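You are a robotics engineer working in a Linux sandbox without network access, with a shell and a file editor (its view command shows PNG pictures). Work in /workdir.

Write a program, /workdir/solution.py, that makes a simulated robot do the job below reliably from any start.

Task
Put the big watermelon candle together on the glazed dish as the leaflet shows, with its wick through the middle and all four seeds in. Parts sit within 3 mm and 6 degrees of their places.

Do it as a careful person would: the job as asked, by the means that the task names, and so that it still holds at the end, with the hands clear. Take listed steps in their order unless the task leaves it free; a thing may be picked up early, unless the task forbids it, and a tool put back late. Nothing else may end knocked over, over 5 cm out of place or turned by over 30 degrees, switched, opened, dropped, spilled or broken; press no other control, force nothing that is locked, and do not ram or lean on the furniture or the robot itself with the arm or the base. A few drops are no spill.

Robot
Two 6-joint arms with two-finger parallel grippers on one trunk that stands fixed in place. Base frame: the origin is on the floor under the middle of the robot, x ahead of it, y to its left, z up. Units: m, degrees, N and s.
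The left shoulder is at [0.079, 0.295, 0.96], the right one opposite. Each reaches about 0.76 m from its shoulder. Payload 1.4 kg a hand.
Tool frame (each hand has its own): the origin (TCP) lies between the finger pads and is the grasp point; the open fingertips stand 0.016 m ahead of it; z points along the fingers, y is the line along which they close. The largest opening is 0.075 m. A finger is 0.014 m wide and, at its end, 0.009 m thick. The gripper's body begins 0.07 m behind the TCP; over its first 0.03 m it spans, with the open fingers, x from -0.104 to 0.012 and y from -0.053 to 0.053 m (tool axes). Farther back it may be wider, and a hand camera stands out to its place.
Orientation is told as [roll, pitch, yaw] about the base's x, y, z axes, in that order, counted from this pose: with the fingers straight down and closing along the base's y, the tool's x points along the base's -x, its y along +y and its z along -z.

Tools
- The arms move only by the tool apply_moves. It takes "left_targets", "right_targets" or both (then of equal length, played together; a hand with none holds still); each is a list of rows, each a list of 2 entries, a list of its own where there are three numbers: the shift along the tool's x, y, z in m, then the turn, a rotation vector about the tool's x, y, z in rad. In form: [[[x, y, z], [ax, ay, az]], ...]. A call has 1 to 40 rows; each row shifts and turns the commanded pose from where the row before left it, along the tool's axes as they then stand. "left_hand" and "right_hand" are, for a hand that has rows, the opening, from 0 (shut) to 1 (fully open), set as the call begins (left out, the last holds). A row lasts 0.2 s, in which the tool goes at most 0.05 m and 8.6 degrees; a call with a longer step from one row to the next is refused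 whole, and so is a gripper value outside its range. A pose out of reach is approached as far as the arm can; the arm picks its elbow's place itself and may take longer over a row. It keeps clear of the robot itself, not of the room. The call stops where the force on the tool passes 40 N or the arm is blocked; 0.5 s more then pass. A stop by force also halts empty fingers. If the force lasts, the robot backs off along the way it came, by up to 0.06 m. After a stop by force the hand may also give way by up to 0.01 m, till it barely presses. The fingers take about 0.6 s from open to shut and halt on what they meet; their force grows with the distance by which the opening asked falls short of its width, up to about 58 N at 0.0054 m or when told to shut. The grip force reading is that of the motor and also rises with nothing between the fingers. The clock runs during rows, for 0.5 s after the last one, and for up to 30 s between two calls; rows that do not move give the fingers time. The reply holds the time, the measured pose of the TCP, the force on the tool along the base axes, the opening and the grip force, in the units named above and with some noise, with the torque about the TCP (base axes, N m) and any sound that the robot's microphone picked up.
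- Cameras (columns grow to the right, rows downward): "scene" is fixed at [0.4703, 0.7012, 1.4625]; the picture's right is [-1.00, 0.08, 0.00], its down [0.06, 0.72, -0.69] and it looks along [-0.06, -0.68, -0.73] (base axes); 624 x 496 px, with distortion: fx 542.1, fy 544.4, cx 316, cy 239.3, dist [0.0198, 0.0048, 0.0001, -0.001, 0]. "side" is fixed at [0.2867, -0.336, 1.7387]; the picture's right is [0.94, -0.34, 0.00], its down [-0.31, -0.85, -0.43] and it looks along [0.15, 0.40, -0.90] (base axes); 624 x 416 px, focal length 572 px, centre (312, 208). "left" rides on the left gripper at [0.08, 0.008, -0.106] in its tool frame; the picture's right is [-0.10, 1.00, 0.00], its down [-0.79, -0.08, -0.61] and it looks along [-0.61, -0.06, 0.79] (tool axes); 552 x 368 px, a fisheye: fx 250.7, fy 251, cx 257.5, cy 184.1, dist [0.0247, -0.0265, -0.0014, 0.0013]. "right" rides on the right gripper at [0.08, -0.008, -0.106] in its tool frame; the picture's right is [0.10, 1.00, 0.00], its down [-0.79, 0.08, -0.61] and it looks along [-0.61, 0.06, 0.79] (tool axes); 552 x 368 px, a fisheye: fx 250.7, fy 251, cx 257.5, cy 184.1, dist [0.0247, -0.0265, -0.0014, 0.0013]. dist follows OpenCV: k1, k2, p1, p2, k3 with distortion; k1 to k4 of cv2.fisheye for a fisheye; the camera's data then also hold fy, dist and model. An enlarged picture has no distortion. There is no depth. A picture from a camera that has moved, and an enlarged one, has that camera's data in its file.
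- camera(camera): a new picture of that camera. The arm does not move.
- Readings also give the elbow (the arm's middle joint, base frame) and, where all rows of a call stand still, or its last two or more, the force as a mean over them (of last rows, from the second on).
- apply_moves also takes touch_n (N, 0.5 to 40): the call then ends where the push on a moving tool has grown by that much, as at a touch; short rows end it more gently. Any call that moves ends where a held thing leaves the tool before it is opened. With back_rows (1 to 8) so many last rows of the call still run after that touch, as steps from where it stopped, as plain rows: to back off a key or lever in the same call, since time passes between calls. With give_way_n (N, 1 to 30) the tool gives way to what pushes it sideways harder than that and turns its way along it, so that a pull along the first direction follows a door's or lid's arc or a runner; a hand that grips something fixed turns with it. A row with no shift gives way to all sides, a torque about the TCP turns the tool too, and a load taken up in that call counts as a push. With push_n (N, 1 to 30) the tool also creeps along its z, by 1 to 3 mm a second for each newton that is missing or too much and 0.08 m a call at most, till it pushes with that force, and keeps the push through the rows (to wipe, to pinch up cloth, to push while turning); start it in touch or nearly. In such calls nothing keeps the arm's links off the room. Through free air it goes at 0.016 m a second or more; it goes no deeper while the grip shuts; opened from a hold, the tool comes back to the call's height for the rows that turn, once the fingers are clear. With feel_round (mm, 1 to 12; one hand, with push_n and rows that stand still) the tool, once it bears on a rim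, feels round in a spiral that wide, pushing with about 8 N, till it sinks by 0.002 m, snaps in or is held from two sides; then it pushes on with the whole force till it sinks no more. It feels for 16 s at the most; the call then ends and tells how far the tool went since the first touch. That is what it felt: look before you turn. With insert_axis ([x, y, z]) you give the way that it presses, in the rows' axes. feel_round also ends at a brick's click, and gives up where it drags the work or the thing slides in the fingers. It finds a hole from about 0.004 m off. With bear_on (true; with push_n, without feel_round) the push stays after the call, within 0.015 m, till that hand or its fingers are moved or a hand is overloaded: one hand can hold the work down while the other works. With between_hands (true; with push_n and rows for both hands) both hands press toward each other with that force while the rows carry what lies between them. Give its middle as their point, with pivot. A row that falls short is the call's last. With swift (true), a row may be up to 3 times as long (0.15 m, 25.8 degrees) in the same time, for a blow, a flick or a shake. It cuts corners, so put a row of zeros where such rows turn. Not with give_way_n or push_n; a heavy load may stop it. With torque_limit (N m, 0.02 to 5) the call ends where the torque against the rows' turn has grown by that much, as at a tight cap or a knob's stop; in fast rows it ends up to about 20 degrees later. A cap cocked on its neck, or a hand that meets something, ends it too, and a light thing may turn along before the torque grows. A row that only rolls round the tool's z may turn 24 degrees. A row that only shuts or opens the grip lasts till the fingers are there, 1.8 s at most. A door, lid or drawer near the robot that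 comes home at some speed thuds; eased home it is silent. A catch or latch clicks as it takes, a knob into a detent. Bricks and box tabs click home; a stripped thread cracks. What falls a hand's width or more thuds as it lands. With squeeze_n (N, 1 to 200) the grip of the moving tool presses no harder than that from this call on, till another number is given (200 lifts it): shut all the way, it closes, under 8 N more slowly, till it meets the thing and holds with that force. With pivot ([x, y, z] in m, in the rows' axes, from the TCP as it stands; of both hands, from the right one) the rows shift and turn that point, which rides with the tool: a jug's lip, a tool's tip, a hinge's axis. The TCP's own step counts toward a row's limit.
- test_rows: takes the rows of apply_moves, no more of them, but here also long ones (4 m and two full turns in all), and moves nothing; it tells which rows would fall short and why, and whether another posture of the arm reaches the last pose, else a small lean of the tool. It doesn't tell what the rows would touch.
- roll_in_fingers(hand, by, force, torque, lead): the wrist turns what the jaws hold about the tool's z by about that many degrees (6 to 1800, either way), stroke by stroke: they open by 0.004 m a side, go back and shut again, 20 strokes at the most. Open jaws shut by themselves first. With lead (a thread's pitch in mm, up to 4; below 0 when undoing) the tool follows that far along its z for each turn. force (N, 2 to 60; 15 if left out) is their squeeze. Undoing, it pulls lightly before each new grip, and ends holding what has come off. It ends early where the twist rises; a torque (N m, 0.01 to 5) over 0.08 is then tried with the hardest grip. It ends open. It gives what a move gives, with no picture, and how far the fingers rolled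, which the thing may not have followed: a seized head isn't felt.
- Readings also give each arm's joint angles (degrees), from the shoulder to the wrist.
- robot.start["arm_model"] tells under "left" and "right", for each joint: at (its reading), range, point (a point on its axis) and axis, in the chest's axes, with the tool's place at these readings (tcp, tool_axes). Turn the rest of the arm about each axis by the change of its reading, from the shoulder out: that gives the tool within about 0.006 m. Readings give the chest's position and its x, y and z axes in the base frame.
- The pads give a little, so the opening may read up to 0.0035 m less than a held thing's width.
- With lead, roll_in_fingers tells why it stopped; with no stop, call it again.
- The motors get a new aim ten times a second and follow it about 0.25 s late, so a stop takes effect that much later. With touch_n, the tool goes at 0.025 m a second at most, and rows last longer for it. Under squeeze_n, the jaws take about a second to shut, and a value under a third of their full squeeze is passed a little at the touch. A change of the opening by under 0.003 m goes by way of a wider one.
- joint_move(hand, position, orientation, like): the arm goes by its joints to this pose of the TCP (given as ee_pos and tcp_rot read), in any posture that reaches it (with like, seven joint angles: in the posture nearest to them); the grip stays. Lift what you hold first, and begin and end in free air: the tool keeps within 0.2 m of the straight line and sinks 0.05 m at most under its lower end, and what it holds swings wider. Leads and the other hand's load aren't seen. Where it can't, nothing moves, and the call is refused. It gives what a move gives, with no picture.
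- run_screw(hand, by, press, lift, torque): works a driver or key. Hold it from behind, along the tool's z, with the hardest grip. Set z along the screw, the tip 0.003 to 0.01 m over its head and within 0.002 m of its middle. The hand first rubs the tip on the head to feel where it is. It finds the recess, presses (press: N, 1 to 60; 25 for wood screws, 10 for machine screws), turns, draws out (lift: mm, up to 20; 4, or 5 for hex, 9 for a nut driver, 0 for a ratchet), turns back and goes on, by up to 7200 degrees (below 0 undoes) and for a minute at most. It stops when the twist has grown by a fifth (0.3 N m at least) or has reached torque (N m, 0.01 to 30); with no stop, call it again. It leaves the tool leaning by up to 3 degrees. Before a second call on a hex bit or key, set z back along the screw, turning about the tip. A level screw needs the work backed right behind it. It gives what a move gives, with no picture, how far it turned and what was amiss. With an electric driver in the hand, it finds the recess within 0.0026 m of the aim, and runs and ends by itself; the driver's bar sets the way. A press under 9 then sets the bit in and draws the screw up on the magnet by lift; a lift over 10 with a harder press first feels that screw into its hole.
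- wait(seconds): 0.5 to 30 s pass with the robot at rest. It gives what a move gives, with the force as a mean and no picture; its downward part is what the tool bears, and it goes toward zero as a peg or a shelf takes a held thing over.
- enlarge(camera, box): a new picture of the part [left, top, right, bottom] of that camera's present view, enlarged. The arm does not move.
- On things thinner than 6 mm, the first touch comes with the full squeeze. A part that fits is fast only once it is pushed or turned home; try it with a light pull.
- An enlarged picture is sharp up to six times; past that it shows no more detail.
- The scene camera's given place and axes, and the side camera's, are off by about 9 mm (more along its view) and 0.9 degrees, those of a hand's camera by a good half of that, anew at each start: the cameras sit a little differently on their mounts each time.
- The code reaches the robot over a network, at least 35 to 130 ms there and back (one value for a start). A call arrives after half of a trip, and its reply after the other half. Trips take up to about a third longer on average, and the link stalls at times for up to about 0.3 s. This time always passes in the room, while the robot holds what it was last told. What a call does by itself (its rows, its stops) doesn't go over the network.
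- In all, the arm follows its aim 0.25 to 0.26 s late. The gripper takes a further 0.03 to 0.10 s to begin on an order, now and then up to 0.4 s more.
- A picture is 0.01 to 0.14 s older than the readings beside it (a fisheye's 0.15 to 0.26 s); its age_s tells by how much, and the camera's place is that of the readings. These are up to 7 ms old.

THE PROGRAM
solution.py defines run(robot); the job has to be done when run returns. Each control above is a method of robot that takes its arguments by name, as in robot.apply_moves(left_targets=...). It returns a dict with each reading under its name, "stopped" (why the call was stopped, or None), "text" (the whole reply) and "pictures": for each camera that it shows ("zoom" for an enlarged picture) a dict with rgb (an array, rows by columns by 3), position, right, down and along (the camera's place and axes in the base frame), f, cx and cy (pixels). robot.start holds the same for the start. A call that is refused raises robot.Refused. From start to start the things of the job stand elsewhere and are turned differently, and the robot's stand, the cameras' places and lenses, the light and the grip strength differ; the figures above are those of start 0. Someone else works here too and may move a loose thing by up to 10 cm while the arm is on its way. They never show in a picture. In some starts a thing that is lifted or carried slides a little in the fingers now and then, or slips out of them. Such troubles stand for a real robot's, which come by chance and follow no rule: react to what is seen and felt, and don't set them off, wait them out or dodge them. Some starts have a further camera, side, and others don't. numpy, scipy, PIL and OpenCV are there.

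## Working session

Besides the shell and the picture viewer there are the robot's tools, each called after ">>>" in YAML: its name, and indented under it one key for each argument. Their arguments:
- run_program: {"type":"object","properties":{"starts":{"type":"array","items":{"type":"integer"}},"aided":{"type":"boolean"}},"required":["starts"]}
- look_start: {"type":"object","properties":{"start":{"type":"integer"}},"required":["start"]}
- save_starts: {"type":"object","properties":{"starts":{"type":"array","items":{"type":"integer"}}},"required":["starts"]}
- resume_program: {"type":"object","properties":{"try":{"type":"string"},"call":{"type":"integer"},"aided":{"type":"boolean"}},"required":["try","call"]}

Start 0 reads:
time: 0.0
left_ee_pos: [0.3355, 0.2096, 0.9561]
left_tcp_rot: [-0.2, -0.6, -0.8]
left_force: [-0.3, -0.2, 0.1]
left_torque: [-0.02, 0.01, 0.0]
left_gripper_width: 0.075
left_grip_force: 0.0
left_joint angles: [15.9, 12.7, 0.0, 95.8, 70.9, 89.9, 15.1]
left_elbow: [0.1367, 0.2803, 1.2184]
right_ee_pos: [0.2804, -0.4298, 0.9985]
right_tcp_rot: [-0.2, 1.9, -0.7]
right_force: [-0.2, 0.0, -0.6]
right_torque: [-0.01, -0.02, 0.02]
right_gripper_width: 0.0753
right_grip_force: 0.1
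right_joint angles: [-25.7, 6.5, 0.0, 93.9, 81.3, 91.0, -25.0]
right_elbow: [0.105, -0.3229, 1.2207]
chest position: [-0.0001, -0.0001, 0.9599]
chest axes: [[1.0, 0.0, 0.0], [0.0, 1.0, 0.0], [0.0, 0.0, 1.0]]
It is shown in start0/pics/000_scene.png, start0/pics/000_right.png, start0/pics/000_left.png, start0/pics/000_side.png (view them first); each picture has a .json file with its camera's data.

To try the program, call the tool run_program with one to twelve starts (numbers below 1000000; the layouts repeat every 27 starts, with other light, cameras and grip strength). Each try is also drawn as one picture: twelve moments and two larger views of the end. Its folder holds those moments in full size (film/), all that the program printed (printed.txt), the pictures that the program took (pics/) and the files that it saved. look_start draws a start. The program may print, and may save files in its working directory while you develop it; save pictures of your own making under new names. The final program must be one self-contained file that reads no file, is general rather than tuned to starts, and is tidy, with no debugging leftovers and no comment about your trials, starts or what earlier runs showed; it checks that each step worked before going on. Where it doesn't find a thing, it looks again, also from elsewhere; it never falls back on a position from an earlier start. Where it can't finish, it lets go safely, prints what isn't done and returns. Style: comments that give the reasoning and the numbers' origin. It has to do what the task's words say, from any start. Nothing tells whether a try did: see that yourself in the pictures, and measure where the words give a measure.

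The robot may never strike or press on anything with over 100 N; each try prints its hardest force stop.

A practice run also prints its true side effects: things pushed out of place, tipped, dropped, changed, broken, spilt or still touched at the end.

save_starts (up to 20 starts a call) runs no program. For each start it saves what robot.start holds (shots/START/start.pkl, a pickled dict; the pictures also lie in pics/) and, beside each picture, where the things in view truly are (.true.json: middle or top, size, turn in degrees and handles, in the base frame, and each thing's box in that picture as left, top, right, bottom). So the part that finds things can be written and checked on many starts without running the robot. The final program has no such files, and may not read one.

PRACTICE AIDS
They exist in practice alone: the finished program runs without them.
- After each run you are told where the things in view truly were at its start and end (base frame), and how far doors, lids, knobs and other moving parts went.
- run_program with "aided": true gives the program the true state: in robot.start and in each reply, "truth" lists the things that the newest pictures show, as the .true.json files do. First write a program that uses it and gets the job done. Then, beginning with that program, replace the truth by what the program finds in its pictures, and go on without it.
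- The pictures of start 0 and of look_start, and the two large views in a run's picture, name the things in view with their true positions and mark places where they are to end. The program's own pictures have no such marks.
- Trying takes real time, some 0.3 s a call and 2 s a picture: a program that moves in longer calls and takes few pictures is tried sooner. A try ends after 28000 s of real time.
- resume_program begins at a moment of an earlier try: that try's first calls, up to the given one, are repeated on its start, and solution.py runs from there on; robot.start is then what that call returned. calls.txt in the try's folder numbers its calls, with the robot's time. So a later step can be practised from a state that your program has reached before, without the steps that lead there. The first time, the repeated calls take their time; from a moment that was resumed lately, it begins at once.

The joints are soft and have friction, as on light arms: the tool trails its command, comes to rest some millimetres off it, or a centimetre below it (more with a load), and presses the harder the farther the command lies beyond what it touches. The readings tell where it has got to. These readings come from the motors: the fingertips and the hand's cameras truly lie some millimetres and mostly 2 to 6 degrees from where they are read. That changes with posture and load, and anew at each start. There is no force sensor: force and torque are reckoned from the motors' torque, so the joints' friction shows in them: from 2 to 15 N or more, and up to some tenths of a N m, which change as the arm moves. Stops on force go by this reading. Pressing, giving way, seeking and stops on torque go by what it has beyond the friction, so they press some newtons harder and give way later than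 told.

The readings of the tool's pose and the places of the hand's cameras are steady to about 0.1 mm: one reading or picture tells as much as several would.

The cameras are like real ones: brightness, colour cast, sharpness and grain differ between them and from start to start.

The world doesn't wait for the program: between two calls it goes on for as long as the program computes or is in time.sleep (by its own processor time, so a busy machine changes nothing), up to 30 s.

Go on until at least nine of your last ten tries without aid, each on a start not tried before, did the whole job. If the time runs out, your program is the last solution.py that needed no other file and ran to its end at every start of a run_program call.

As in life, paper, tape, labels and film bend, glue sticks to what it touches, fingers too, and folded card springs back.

```bash
cd /workdir && ls -laR . | head -50 && for f in start0/pics/*.json; do echo $f; cat $f; echo; done; nproc; free -g; python3 -c "import cv2, scipy, numpy, sys; print(cv2.__version__, scipy.__version__, numpy.__version__, sys.version)"
```

```text
.:
total 16
drwxr-xr-x  4 agent agent 4096 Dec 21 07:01 .
drwxr-xr-x 22 root  root  4096 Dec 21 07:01 ..
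drwxr-xr-x  2 agent agent 4096 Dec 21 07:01 pics
drwxr-xr-x  3 agent agent 4096 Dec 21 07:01 start0

./pics:
total 8
drwxr-xr-x 2 agent agent 4096 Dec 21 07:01 .
drwxr-xr-x 4 agent agent 4096 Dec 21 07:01 ..

./start0:
total 12
drwxr-xr-x 3 agent agent 4096 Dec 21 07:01 .
drwxr-xr-x 4 agent agent 4096 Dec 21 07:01 ..
drwxr-xr-x 2 agent agent 4096 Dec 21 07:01 pics

./start0/pics:
total 1336
drwxr-xr-x 2 agent agent   4096 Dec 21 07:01 .
drwxr-xr-x 3 agent agent   4096 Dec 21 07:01 ..
-rw-r--r-- 1 agent agent    276 Jan  1  1970 000_left.json
-rw-r--r-- 1 agent agent 251556 Jan  1  1970 000_left.png
-rw-r--r-- 1 agent agent    275 Jan  1  1970 000_right.json
-rw-r--r-- 1 agent agent 259805 Jan  1  1970 000_right.png
-rw-r--r-- 1 agent agent    275 Jan  1  1970 000_scene.json
-rw-r--r-- 1 agent agent 400018 Jan  1  1970 000_scene.png
-rw-r--r-- 1 agent agent    198 Jan  1  1970 000_side.json
-rw-r--r-- 1 agent agent 422929 Jan  1  1970 000_side.png
start0/pics/000_left.json
{"position": [0.255, 0.2194, 1.0621], "right": [0.1091, 0.9941, -0.0035], "down": [0.7793, -0.0833, 0.6211], "along": [0.6171, -0.0705, -0.7837], "f": 250.7, "cx": 257.5, "cy": 184.1, "fy": 251.0, "dist": [0.0247, -0.0265, -0.0014, 0.0013], "model": "fisheye", "age_s": 0.176}
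start0/pics/000_right.json
{"position": [0.2038, -0.4356, 1.1078], "right": [-0.0872, 0.9962, -0.0005], "down": [0.8069, 0.0709, 0.5864], "along": [0.5843, 0.0508, -0.81], "f": 250.7, "cx": 257.5, "cy": 184.1, "fy": 251.0, "dist": [0.0247, -0.0265, -0.0014, 0.0013], "model": "fisheye", "age_s": 0.235}
start0/pics/000_scene.json
{"position": [0.4703, 0.7012, 1.4625], "right": [-0.9965, 0.0842, 0.0], "down": [0.0612, 0.7249, -0.6861], "along": [-0.0577, -0.6837, -0.7275], "f": 542.1, "cx": 316.0, "cy": 239.3, "fy": 544.4, "dist": [0.0198, 0.0048, 0.0001, -0.001, 0], "model": "radial", "age_s": 0.044}
start0/pics/000_side.json
{"position": [0.2867, -0.336, 1.7387], "right": [0.9387, -0.3448, 0.0], "down": [-0.3113, -0.8475, -0.4299], "along": [0.1482, 0.4035, -0.9029], "f": 571.5, "cx": 312.0, "cy": 208.0, "age_s": 0.021}
2
               total        used        free      shared  buff/cache   available
Mem:               3           0           3           0           0           3
Swap:              0           0           0
4.12.0 1.16.1 2.3.5 3.13.15 (main, Aug  5 2026, 12:25:43) [GCC 15.3.0]
```

View /workdir/start0/pics/000_scene.png

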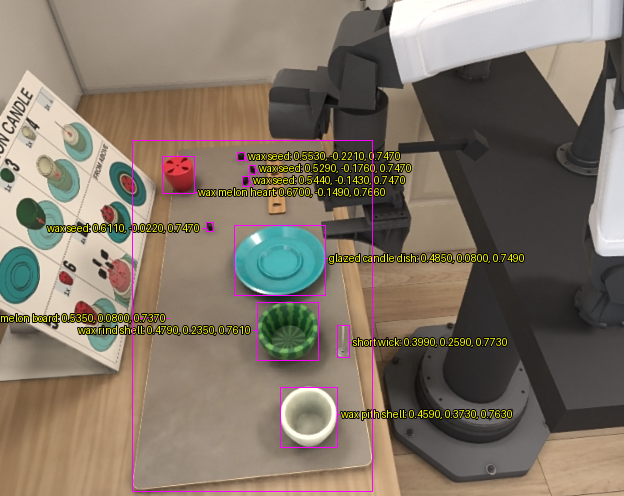

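View /workdir/start0/pics/000_side.png

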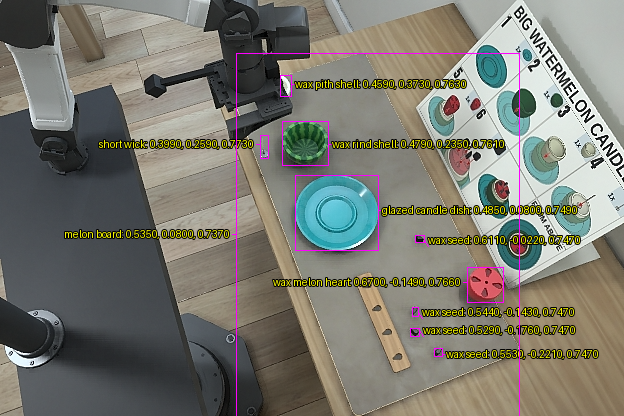

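View /workdir/start0/pics/000_left.png

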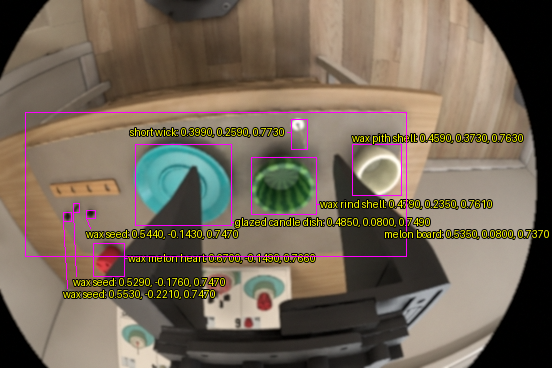

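View /workdir/start0/pics/000_right.png

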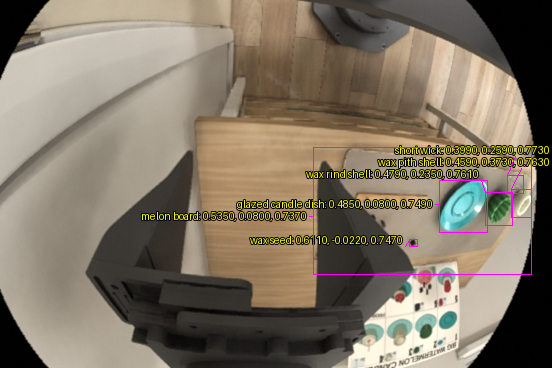

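>>> save_starts:
  starts: [0,1,2,3,4,5,6,7,8,9,10,11,12,13,14,15,16,17,18,19]

```text
shots/0: start.pkl, pics/000_scene.true.json, pics/000_right.true.json, pics/000_left.true.json, pics/000_side.true.json
shots/1: start.pkl, pics/000_scene.true.json, pics/000_right.true.json, pics/000_left.true.json, pics/000_side.true.json
shots/2: start.pkl, pics/000_scene.true.json, pics/000_right.true.json, pics/000_left.true.json, pics/000_side.true.json
shots/3: start.pkl, pics/000_scene.true.json, pics/000_right.true.json, pics/000_left.true.json, pics/000_side.true.json
shots/4: start.pkl, pics/000_scene.true.json, pics/000_right.true.json, pics/000_left.true.json, pics/000_side.true.json
shots/5: start.pkl, pics/000_scene.true.json, pics/000_right.true.json, pics/000_left.true.json, pics/000_side.true.json
shots/6: start.pkl, pics/000_scene.true.json, pics/000_right.true.json, pics/000_left.true.json, pics/000_side.true.json
shots/7: start.pkl, pics/000_scene.true.json, pics/000_right.true.json, pics/000_left.true.json, pics/000_side.true.json
shots/8: start.pkl, pics/000_scene.true.json, pics/000_right.true.json, pics/000_left.true.json, pics/000_side.true.json
shots/9: start.pkl, pics/000_scene.true.json, pics/000_right.true.json, pics/000_left.true.json, pics/000_side.true.json
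shots/10: start.pkl, pics/000_scene.true.json, pics/000_right.true.json, pics/000_left.true.json, pics/000_side.true.json
shots/11: start.pkl, pics/000_scene.true.json, pics/000_right.true.json, pics/000_left.true.json, pics/000_side.true.json
shots/12: start.pkl, pics/000_scene.true.json, pics/000_right.true.json, pics/000_left.true.json, pics/000_side.true.json
shots/13: start.pkl, pics/000_scene.true.json, pics/000_right.true.json, pics/000_left.true.json, pics/000_side.true.json
shots/14: start.pkl, pics/000_scene.true.json, pics/000_right.true.json, pics/000_left.true.json, pics/000_side.true.json
shots/15: start.pkl, pics/000_scene.true.json, pics/000_right.true.json, pics/000_left.true.json, pics/000_side.true.json
shots/16: start.pkl, pics/000_scene.true.json, pics/000_right.true.json, pics/000_left.true.json, pics/000_side.true.json
shots/17: start.pkl, pics/000_scene.true.json, pics/000_right.true.json, pics/000_left.true.json, pics/000_side.true.json
shots/18: start.pkl, pics/000_scene.true.json, pics/000_right.true.json, pics/000_left.true.json, pics/000_side.true.json
shots/19: start.pkl, pics/000_scene.true.json, pics/000_right.true.json, pics/000_left.true.json, pics/000_side.true.json
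```

>>> save_starts:
  starts: [20,21,22,23,24,25,26]

```text
shots/20: start.pkl, pics/000_scene.true.json, pics/000_right.true.json, pics/000_left.true.json, pics/000_side.true.json
shots/21: start.pkl, pics/000_scene.true.json, pics/000_right.true.json, pics/000_left.true.json, pics/000_side.true.json
shots/22: start.pkl, pics/000_scene.true.json, pics/000_right.true.json, pics/000_left.true.json, pics/000_side.true.json
shots/23: start.pkl, pics/000_scene.true.json, pics/000_right.true.json, pics/000_left.true.json, pics/000_side.true.json
shots/24: start.pkl, pics/000_scene.true.json, pics/000_right.true.json, pics/000_left.true.json, pics/000_side.true.json
shots/25: start.pkl, pics/000_scene.true.json, pics/000_right.true.json, pics/000_left.true.json, pics/000_side.true.json
shots/26: start.pkl, pics/000_scene.true.json, pics/000_right.true.json, pics/000_left.true.json, pics/000_side.true.json
```

```bash
cd /workdir && ls shots/0 shots/0/pics && cat shots/0/pics/000_scene.true.json && python3 -c "
import pickle, numpy as np
d=pickle.load(open('shots/0/start.pkl','rb'))
for k,v in d.items():
    if k=='pictures':
        for c,p in v.items():
            print(c,{kk:(vv.shape if hasattr(vv,'shape') and vv.ndim==3 else vv) for kk,vv in p.items()})
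    else: print(k,repr(v))
"
```

```text
shots/0:
pics
start.pkl

shots/0/pics:
000_left.json
000_left.png
000_left.true.json
000_right.json
000_right.png
000_right.true.json
000_scene.json
000_scene.png
000_scene.true.json
000_side.json
000_side.png
000_side.true.json
{"time_s": 0.0, "things": [{"name": "wax rind shell", "centre": [0.479, 0.235, 0.761], "size": [0.09, 0.09, 0.044], "yaw": 13.0, "tilt": 0, "foot_top_z": [0.739, 0.783], "box": [257, 302, 318, 360]}, {"name": "wax pith shell", "centre": [0.459, 0.373, 0.763], "size": [0.073, 0.073, 0.048], "yaw": 87.0, "tilt": 0, "foot_top_z": [0.739, 0.787], "box": [280, 387, 337, 447]}, {"name": "short wick", "centre": [0.399, 0.259, 0.773], "size": [0.018, 0.018, 0.068], "yaw": -52.0, "tilt": 0, "foot_top_z": [0.739, 0.807], "box": [337, 325, 349, 357]}, {"name": "wax melon heart", "centre": [0.67, -0.149, 0.766], "size": [0.057, 0.057, 0.054], "yaw": 8.0, "tilt": 0, "foot_top_z": [0.739, 0.792], "box": [162, 156, 194, 193]}, {"name": "wax seed", "centre": [0.611, -0.022, 0.747], "size": [0.015, 0.008, 0.016], "yaw": 136.0, "tilt": 0, "foot_top_z": [0.739, 0.755], "box": [206, 222, 213, 231]}, {"name": "wax seed", "centre": [0.544, -0.143, 0.747], "size": [0.015, 0.008, 0.016], "yaw": 47.0, "tilt": 0, "foot_top_z": [0.739, 0.755], "box": [242, 176, 249, 186]}, {"name": "wax seed", "centre": [0.529, -0.176, 0.747], "size": [0.015, 0.008, 0.016], "yaw": -54.0, "tilt": 0, "foot_top_z": [0.739, 0.755], "box": [249, 165, 255, 174]}, {"name": "wax seed", "centre": [0.553, -0.221, 0.747], "size": [0.015, 0.008, 0.016], "yaw": -162.0, "tilt": 0, "foot_top_z": [0.739, 0.755], "box": [237, 152, 244, 160]}, {"name": "glazed candle dish", "centre": [0.485, 0.08, 0.749], "size": [0.156, 0.156, 0.021], "yaw": -90.0, "tilt": 0, "foot_top_z":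 [0.739, 0.76], "box": [234, 225, 325, 295]}, {"name": "melon board", "centre": [0.535, 0.08, 0.737], "size": [0.7, 0.31, 0.014], "yaw": -90.0, "tilt": 0, "foot_top_z": [0.73, 0.744], "box": [132, 140, 372, 491]}]}stopped None
text 'time: 0.0\nleft_ee_pos: [0.3355, 0.2096, 0.9561]\nleft_tcp_rot: [-0.2, -0.6, -0.8]\nleft_force: [-0.3, -0.2, 0.1]\nleft_torque: [-0.02, 0.01, 0.0]\nleft_gripper_width: 0.075\nleft_grip_force: 0.0\nleft_joint angles: [15.9, 12.7, 0.0, 95.8, 70.9, 89.9, 15.1]\nleft_elbow: [0.1367, 0.2803, 1.2184]\nright_ee_pos: [0.2804, -0.4298, 0.9985]\nright_tcp_rot: [-0.2, 1.9, -0.7]\nright_force: [-0.2, 0.0, -0.6]\nright_torque: [-0.01, -0.02, 0.02]\nright_gripper_width: 0.0753\nright_grip_force: 0.1\nright_joint angles: [-25.7, 6.5, 0.0, 93.9, 81.3, 91.0, -25.0]\nright_elbow: [0.105, -0.3229, 1.2207]\nchest position: [-0.0001, -0.0001, 0.9599]\nchest axes: [[1.0, 0.0, 0.0], [0.0, 1.0, 0.0], [0.0, 0.0, 1.0]]'
time 0.0
left_ee_pos [0.3355, 0.2096, 0.9561]
left_tcp_rot [-0.2, -0.6, -0.8]
left_force [-0.3, -0.2, 0.1]
left_torque [-0.02, 0.01, 0.0]
left_gripper_width 0.075
left_grip_force 0.0
left_joint angles [15.9, 12.7, 0.0, 95.8, 70.9, 89.9, 15.1]
left_elbow [0.1367, 0.2803, 1.2184]
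right_ee_pos [0.2804, -0.4298, 0.9985]
right_tcp_rot [-0.2, 1.9, -0.7]
right_force [-0.2, 0.0, -0.6]
right_torque [-0.01, -0.02, 0.02]
right_gripper_width 0.0753
right_grip_force 0.1
right_joint angles [-25.7, 6.5, 0.0, 93.9, 81.3, 91.0, -25.0]
right_elbow [0.105, -0.3229, 1.2207]
chest position [-0.0001, -0.0001, 0.9599]
chest axes [[1.0, 0.0, 0.0], [0.0, 1.0, 0.0], [0.0, 0.0, 1.0]]
scene {'position': array([0.4703, 0.7012, 1.4625]), 'right': array([-0.9965,  0.0842,  0.    ]), 'down': array([ 0.0612,  0.7249, -0.6861]), 'along': array([-0.0577, -0.6837, -0.7275]), 'f': 542.1, 'cx': 316.0, 'cy': 239.3, 'fy': 544.4, 'dist': array([ 0.0198,  0.0048,  0.0001, -0.001 ,  0.    ]), 'model': 'radial', 'age_s': 0.044, 'rgb': (496, 624, 3)}
right {'position': array([ 0.2038, -0.4356,  1.1078]), 'right': array([-8.720e-02,  9.962e-01, -5.000e-04]), 'down': array([0.8069, 0.0709, 0.5864]), 'along': array([ 0.5843,  0.0508, -0.81  ]), 'f': 250.7, 'cx': 257.5, 'cy': 184.1, 'fy': 251.0, 'dist': array([ 0.0247, -0.0265, -0.0014,  0.0013]), 'model': 'fisheye', 'age_s': 0.235, 'rgb': (368, 552, 3)}
left {'position': array([0.255 , 0.2194, 1.0621]), 'right': array([ 0.1091,  0.9941, -0.0035]), 'down': array([ 0.7793, -0.0833,  0.6211]), 'along': array([ 0.6171, -0.0705, -0.7837]), 'f': 250.7, 'cx': 257.5, 'cy': 184.1, 'fy': 251.0, 'dist': array([ 0.0247, -0.0265, -0.0014,  0.0013]), 'model': 'fisheye', 'age_s': 0.176, 'rgb': (368, 552, 3)}
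side {'position': array([ 0.2867, -0.336 ,  1.7387]), 'right': array([ 0.9387, -0.3448,  0.    ]), 'down': array([-0.3113, -0.8475, -0.4299]), 'along': array([ 0.1482,  0.4035, -0.9029]), 'f': 571.5, 'cx': 312.0, 'cy': 208.0, 'age_s': 0.021, 'rgb': (416, 624, 3)}
arm_model {'left': {'at': [15.85, 12.69, 0.0, 95.79, 70.88, 89.92, 15.1], 'range': [[-148.0, 173.0], [-88.0, 118.0], [0.0, 0.0], [2.0, 175.0], [-88.0, 88.0], [2.0, 178.0], [-118.0, 118.0]], 'point': [[0.06, 0.3, -0.0409], [0.0792, 0.2945, 0.0], [0.0792, 0.2945, 0.0], [0.135, 0.2787, 0.2576], [0.3768, 0.21, 0.2368], [0.4156, 0.199, 0.1633], [0.378, 0.2096, 0.1275]], 'axis': [[0.0, 0.0, -1.0], [0.2732, 0.962, 0.0], [0.0, 0.0, 0.0], [0.2732, 0.962, 0.0], [0.2732, 0.962, 0.0], [0.9619, -0.2732, 0.0113], [-0.0105, 0.0044, 0.9999]], 'slides': [False, False, False, False, False, False, False], 'tcp': [0.3354, 0.2096, -0.0039], 'tool_axes': [[-0.9999, 0.0131, -0.0105], [0.0132, 0.9999, -0.0042], [0.0105, -0.0044, -0.9999]]}, 'right': {'at': [-25.69, 6.46, 0.0, 93.88, 81.27, 90.95, -25.02], 'range': [[-148.0, 173.0], [-88.0, 118.0], [0.0, 0.0], [2.0, 175.0], [-88.0, 88.0], [2.0, 178.0], [-118.0, 118.0]], 'point': [[0.06, -0.3, -0.0409], [0.078, -0.3086, 0.0], [0.078, -0.3086, 0.0], [0.1048, -0.3215, 0.2623], [0.3317, -0.4307, 0.2774], [0.3654, -0.4469, 0.2023], [0.3287, -0.4299, 0.1681]], 'axis': [[0.0, 0.0, 1.0], [0.4336, 0.9011, 0.0], [0.0, 0.0, 0.0], [0.4336, 0.9011, 0.0], [0.4336, 0.9011, 0.0], [-0.9008, 0.4334, 0.028], [-0.0325, -0.0028, -0.9995]], 'slides': [False, False, False, False, False, False, False], 'tcp': [0.2804, -0.4298, 0.0386], 'tool_axes': [[-0.9994, 0.0117, 0.0324], [0.0116, 0.9999, -0.0032], [-0.0325, -0.0028, -0.9995]]}}
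```

```bash
cd /workdir && cat > solution.py <<'EOF'
def run(robot):
    for cam, box in [("side",[410,0,624,150]),("side",[410,90,624,290]),("side",[420,80,520,180]),("side",[450,170,560,280]),("side",[480,90,620,230]),
                     ("side",[450,255,520,315]),("side",[350,260,460,380]),("side",[250,110,340,180]),("scene",[0,70,160,230]),("scene",[0,210,160,380]),
                     ("scene",[250,290,370,380]),("scene",[260,380,360,460]),("scene",[150,140,300,240]),("scene",[225,215,335,305])]:
        r = robot.enlarge(camera=cam, box=box)
        print(r["text"])
        p = r["pictures"]["zoom"]
        print({k:(v.shape if k=="rgb" else v) for k,v in p.items()})
EOF
```

```text
(no output)
```

>>> run_program:
  starts: [0]

```text
start 0: the program ran to its end; ended at 1 s after 14 calls; force stops 0; side effects: none; picture: runs/003_start0/film.png
truly, at the start (base frame, m): wax rind shell middle [0.479, 0.235, 0.761], turned 13.0 degrees; wax pith shell middle [0.459, 0.373, 0.763], turned 87.0 degrees; short wick middle [0.399, 0.259, 0.773], turned -52.0 degrees; wax melon heart middle [0.67, -0.149, 0.766], turned 8.0 degrees; wax seed middle [0.611, -0.022, 0.747], turned 136.0 degrees; wax seed middle [0.544, -0.143, 0.747], turned 47.0 degrees; wax seed middle [0.529, -0.176, 0.747], turned -54.0 degrees; wax seed middle [0.553, -0.221, 0.747], turned -162.0 degrees; glazed candle dish middle [0.485, 0.08, 0.749], turned -90.0 degrees; melon board middle [0.535, 0.08, 0.737], turned -90.0 degrees
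truly, at the end (base frame, m): wax rind shell middle [0.479, 0.235, 0.761], turned 13.0 degrees; wax pith shell middle [0.459, 0.373, 0.763], turned 87.0 degrees; short wick middle [0.399, 0.259, 0.773], turned -52.0 degrees; wax melon heart middle [0.67, -0.149, 0.766], turned 8.0 degrees; wax seed middle [0.611, -0.022, 0.747], turned 136.0 degrees; wax seed middle [0.544, -0.143, 0.747], turned 47.0 degrees; wax seed middle [0.529, -0.176, 0.747], turned -54.0 degrees; wax seed middle [0.553, -0.221, 0.747], turned -162.0 degrees; glazed candle dish middle [0.485, 0.08, 0.749], turned -90.0 degrees; melon board middle [0.535, 0.08, 0.737], turned -90.0 degrees
, 'cx': -887.5, 'cy': -325.9, 'age_s': 0.026, 'rgb': (416, 624, 3)}
3.47 times; it has an f, cx and cy of its own
{'position': array([ 0.2867, -0.336 ,  1.7387]), 'right': array([ 0.9387, -0.3448,  0.    ]), 'down': array([-0.3113, -0.8475, -0.4299]), 'along': array([ 0.1482,  0.4035, -0.9029]), 'f': 1981.1, 'cx': -10.4, 'cy': -180.3, 'age_s': 0.029, 'rgb': (416, 624, 3)}
5.94 times; it has an f, cx and cy of its own
{'position': array([ 0.2867, -0.336 ,  1.7387]), 'right': array([ 0.9387, -0.3448,  0.    ]), 'down': array([-0.3113, -0.8475, -0.4299]), 'along': array([ 0.1482,  0.4035, -0.9029]), 'f': 3396.2, 'cx': 413.0, 'cy': 582.4, 'age_s': 0.022, 'rgb': (416, 624, 3)}
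3.13 times; it has an f, cx and cy of its own
{'position': array([0.4703, 0.7012, 1.4625]), 'right': array([-0.9965,  0.0842,  0.    ]), 'down': array([ 0.0612,  0.7249, -0.6861]), 'along': array([-0.0577, -0.6837, -0.7275]), 'f': 1696.6, 'cx': 1007.6, 'cy': 525.4, 'age_s': 0.048, 'rgb': (497, 624, 3)}
2.95 times; it has an f, cx and cy of its own
{'position': array([0.4703, 0.7012, 1.4625]), 'right': array([-0.9965,  0.0842,  0.    ]), 'down': array([ 0.0612,  0.7249, -0.6861]), 'along': array([-0.0577, -0.6837, -0.7275]), 'f': 1596.6, 'cx': 948.2, 'cy': 85.5, 'age_s': 0.027, 'rgb': (497, 624, 3)}
5.20 times; it has an f, cx and cy of its own
{'position': array([0.4703, 0.7012, 1.4625]), 'right': array([-0.9965,  0.0842,  0.    ]), 'down': array([ 0.0612,  0.7249, -0.6861]), 'along': array([-0.0577, -0.6837, -0.7275]), 'f': 2820.7, 'cx': 343.1, 'cy': -246.9, 'age_s': 0.03, 'rgb': (497, 624, 3)}
6.25 times; it has an f, cx and cy of its own
{'position': array([0.4703, 0.7012, 1.4625]), 'right': array([-0.9965,  0.0842,  0.    ]), 'down': array([ 0.0612,  0.7249, -0.6861]), 'along': array([-0.0577, -0.6837, -0.7275]), 'f': 3389.6, 'cx': 349.1, 'cy': -873.7, 'age_s': 0.043, 'rgb': (497, 624, 3)}
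4.17 times; it has an f, cx and cy of its own
{'position': array([0.4703, 0.7012, 1.4625]), 'right': array([-0.9965,  0.0842,  0.    ]), 'down': array([ 0.0612,  0.7249, -0.6861]), 'along': array([-0.0577, -0.6837, -0.7275]), 'f': 2261.5, 'cx': 690.4, 'cy': 452.9, 'age_s': 0.023, 'rgb': (497, 624, 3)}
5.54 times; it has an f, cx and cy of its own
{'position': array([0.4703, 0.7012, 1.4625]), 'right': array([-0.9965,  0.0842,  0.    ]), 'down': array([ 0.0612,  0.7249, -0.6861]), 'along': array([-0.0577, -0.6837, -0.7275]), 'f': 3004.4, 'cx': 511.3, 'cy': 134.2, 'age_s': 0.026, 'rgb': (497, 624, 3)}
```

```bash
cd /workdir && ls runs/003_start0 runs/003_start0/pics; cat runs/003_start0/calls.txt; python3 -c "
from PIL import Image
import glob
fs=sorted(glob.glob('runs/003_start0/pics/*zoom*.png'))
print(fs)
ims=[Image.open(f) for f in fs]
def mont(l,name,cols=2):
    W=624;H=497
    m=Image.new('RGB',(W*cols,H*((len(l)+cols-1)//cols)))
    for i,im in enumerate(l): m.paste(im,((i%cols)*W,(i//cols)*H))
    m.save(name)
mont(ims[:5]+[ims[8]],'/tmp/m1.png'); mont(ims[5:8]+ims[9:12],'/tmp/m2.png'); mont(ims[12:],'/tmp/m3.png')
"
```

```text
runs/003_start0:
calls.txt
film
film.png
pics
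printed.txt
solution.py

runs/003_start0/pics:
000_left.json
000_left.png
000_right.json
000_right.png
000_scene.json
000_scene.png
000_side.json
000_side.png
001_zoom.json
001_zoom.png
002_zoom.json
002_zoom.png
003_zoom.json
003_zoom.png
004_zoom.json
004_zoom.png
005_zoom.json
005_zoom.png
006_zoom.json
006_zoom.png
007_zoom.json
007_zoom.png
008_zoom.json
008_zoom.png
009_zoom.json
009_zoom.png
010_zoom.json
010_zoom.png
011_zoom.json
011_zoom.png
012_zoom.json
012_zoom.png
013_zoom.json
013_zoom.png
014_zoom.json
014_zoom.png
1 0.1 s enlarge
2 0.2 s enlarge
3 0.2 s enlarge
4 0.3 s enlarge
5 0.4 s enlarge
6 0.4 s enlarge
7 0.5 s enlarge
8 0.6 s enlarge
9 0.6 s enlarge
10 0.7 s enlarge
11 0.8 s enlarge
12 0.9 s enlarge
13 0.9 s enlarge
14 1.0 s enlarge
['runs/003_start0/pics/001_zoom.png', 'runs/003_start0/pics/002_zoom.png', 'runs/003_start0/pics/003_zoom.png', 'runs/003_start0/pics/004_zoom.png', 'runs/003_start0/pics/005_zoom.png', 'runs/003_start0/pics/006_zoom.png', 'runs/003_start0/pics/007_zoom.png', 'runs/003_start0/pics/008_zoom.png', 'runs/003_start0/pics/009_zoom.png', 'runs/003_start0/pics/010_zoom.png', 'runs/003_start0/pics/011_zoom.png', 'runs/003_start0/pics/012_zoom.png', 'runs/003_start0/pics/013_zoom.png', 'runs/003_start0/pics/014_zoom.png']
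```

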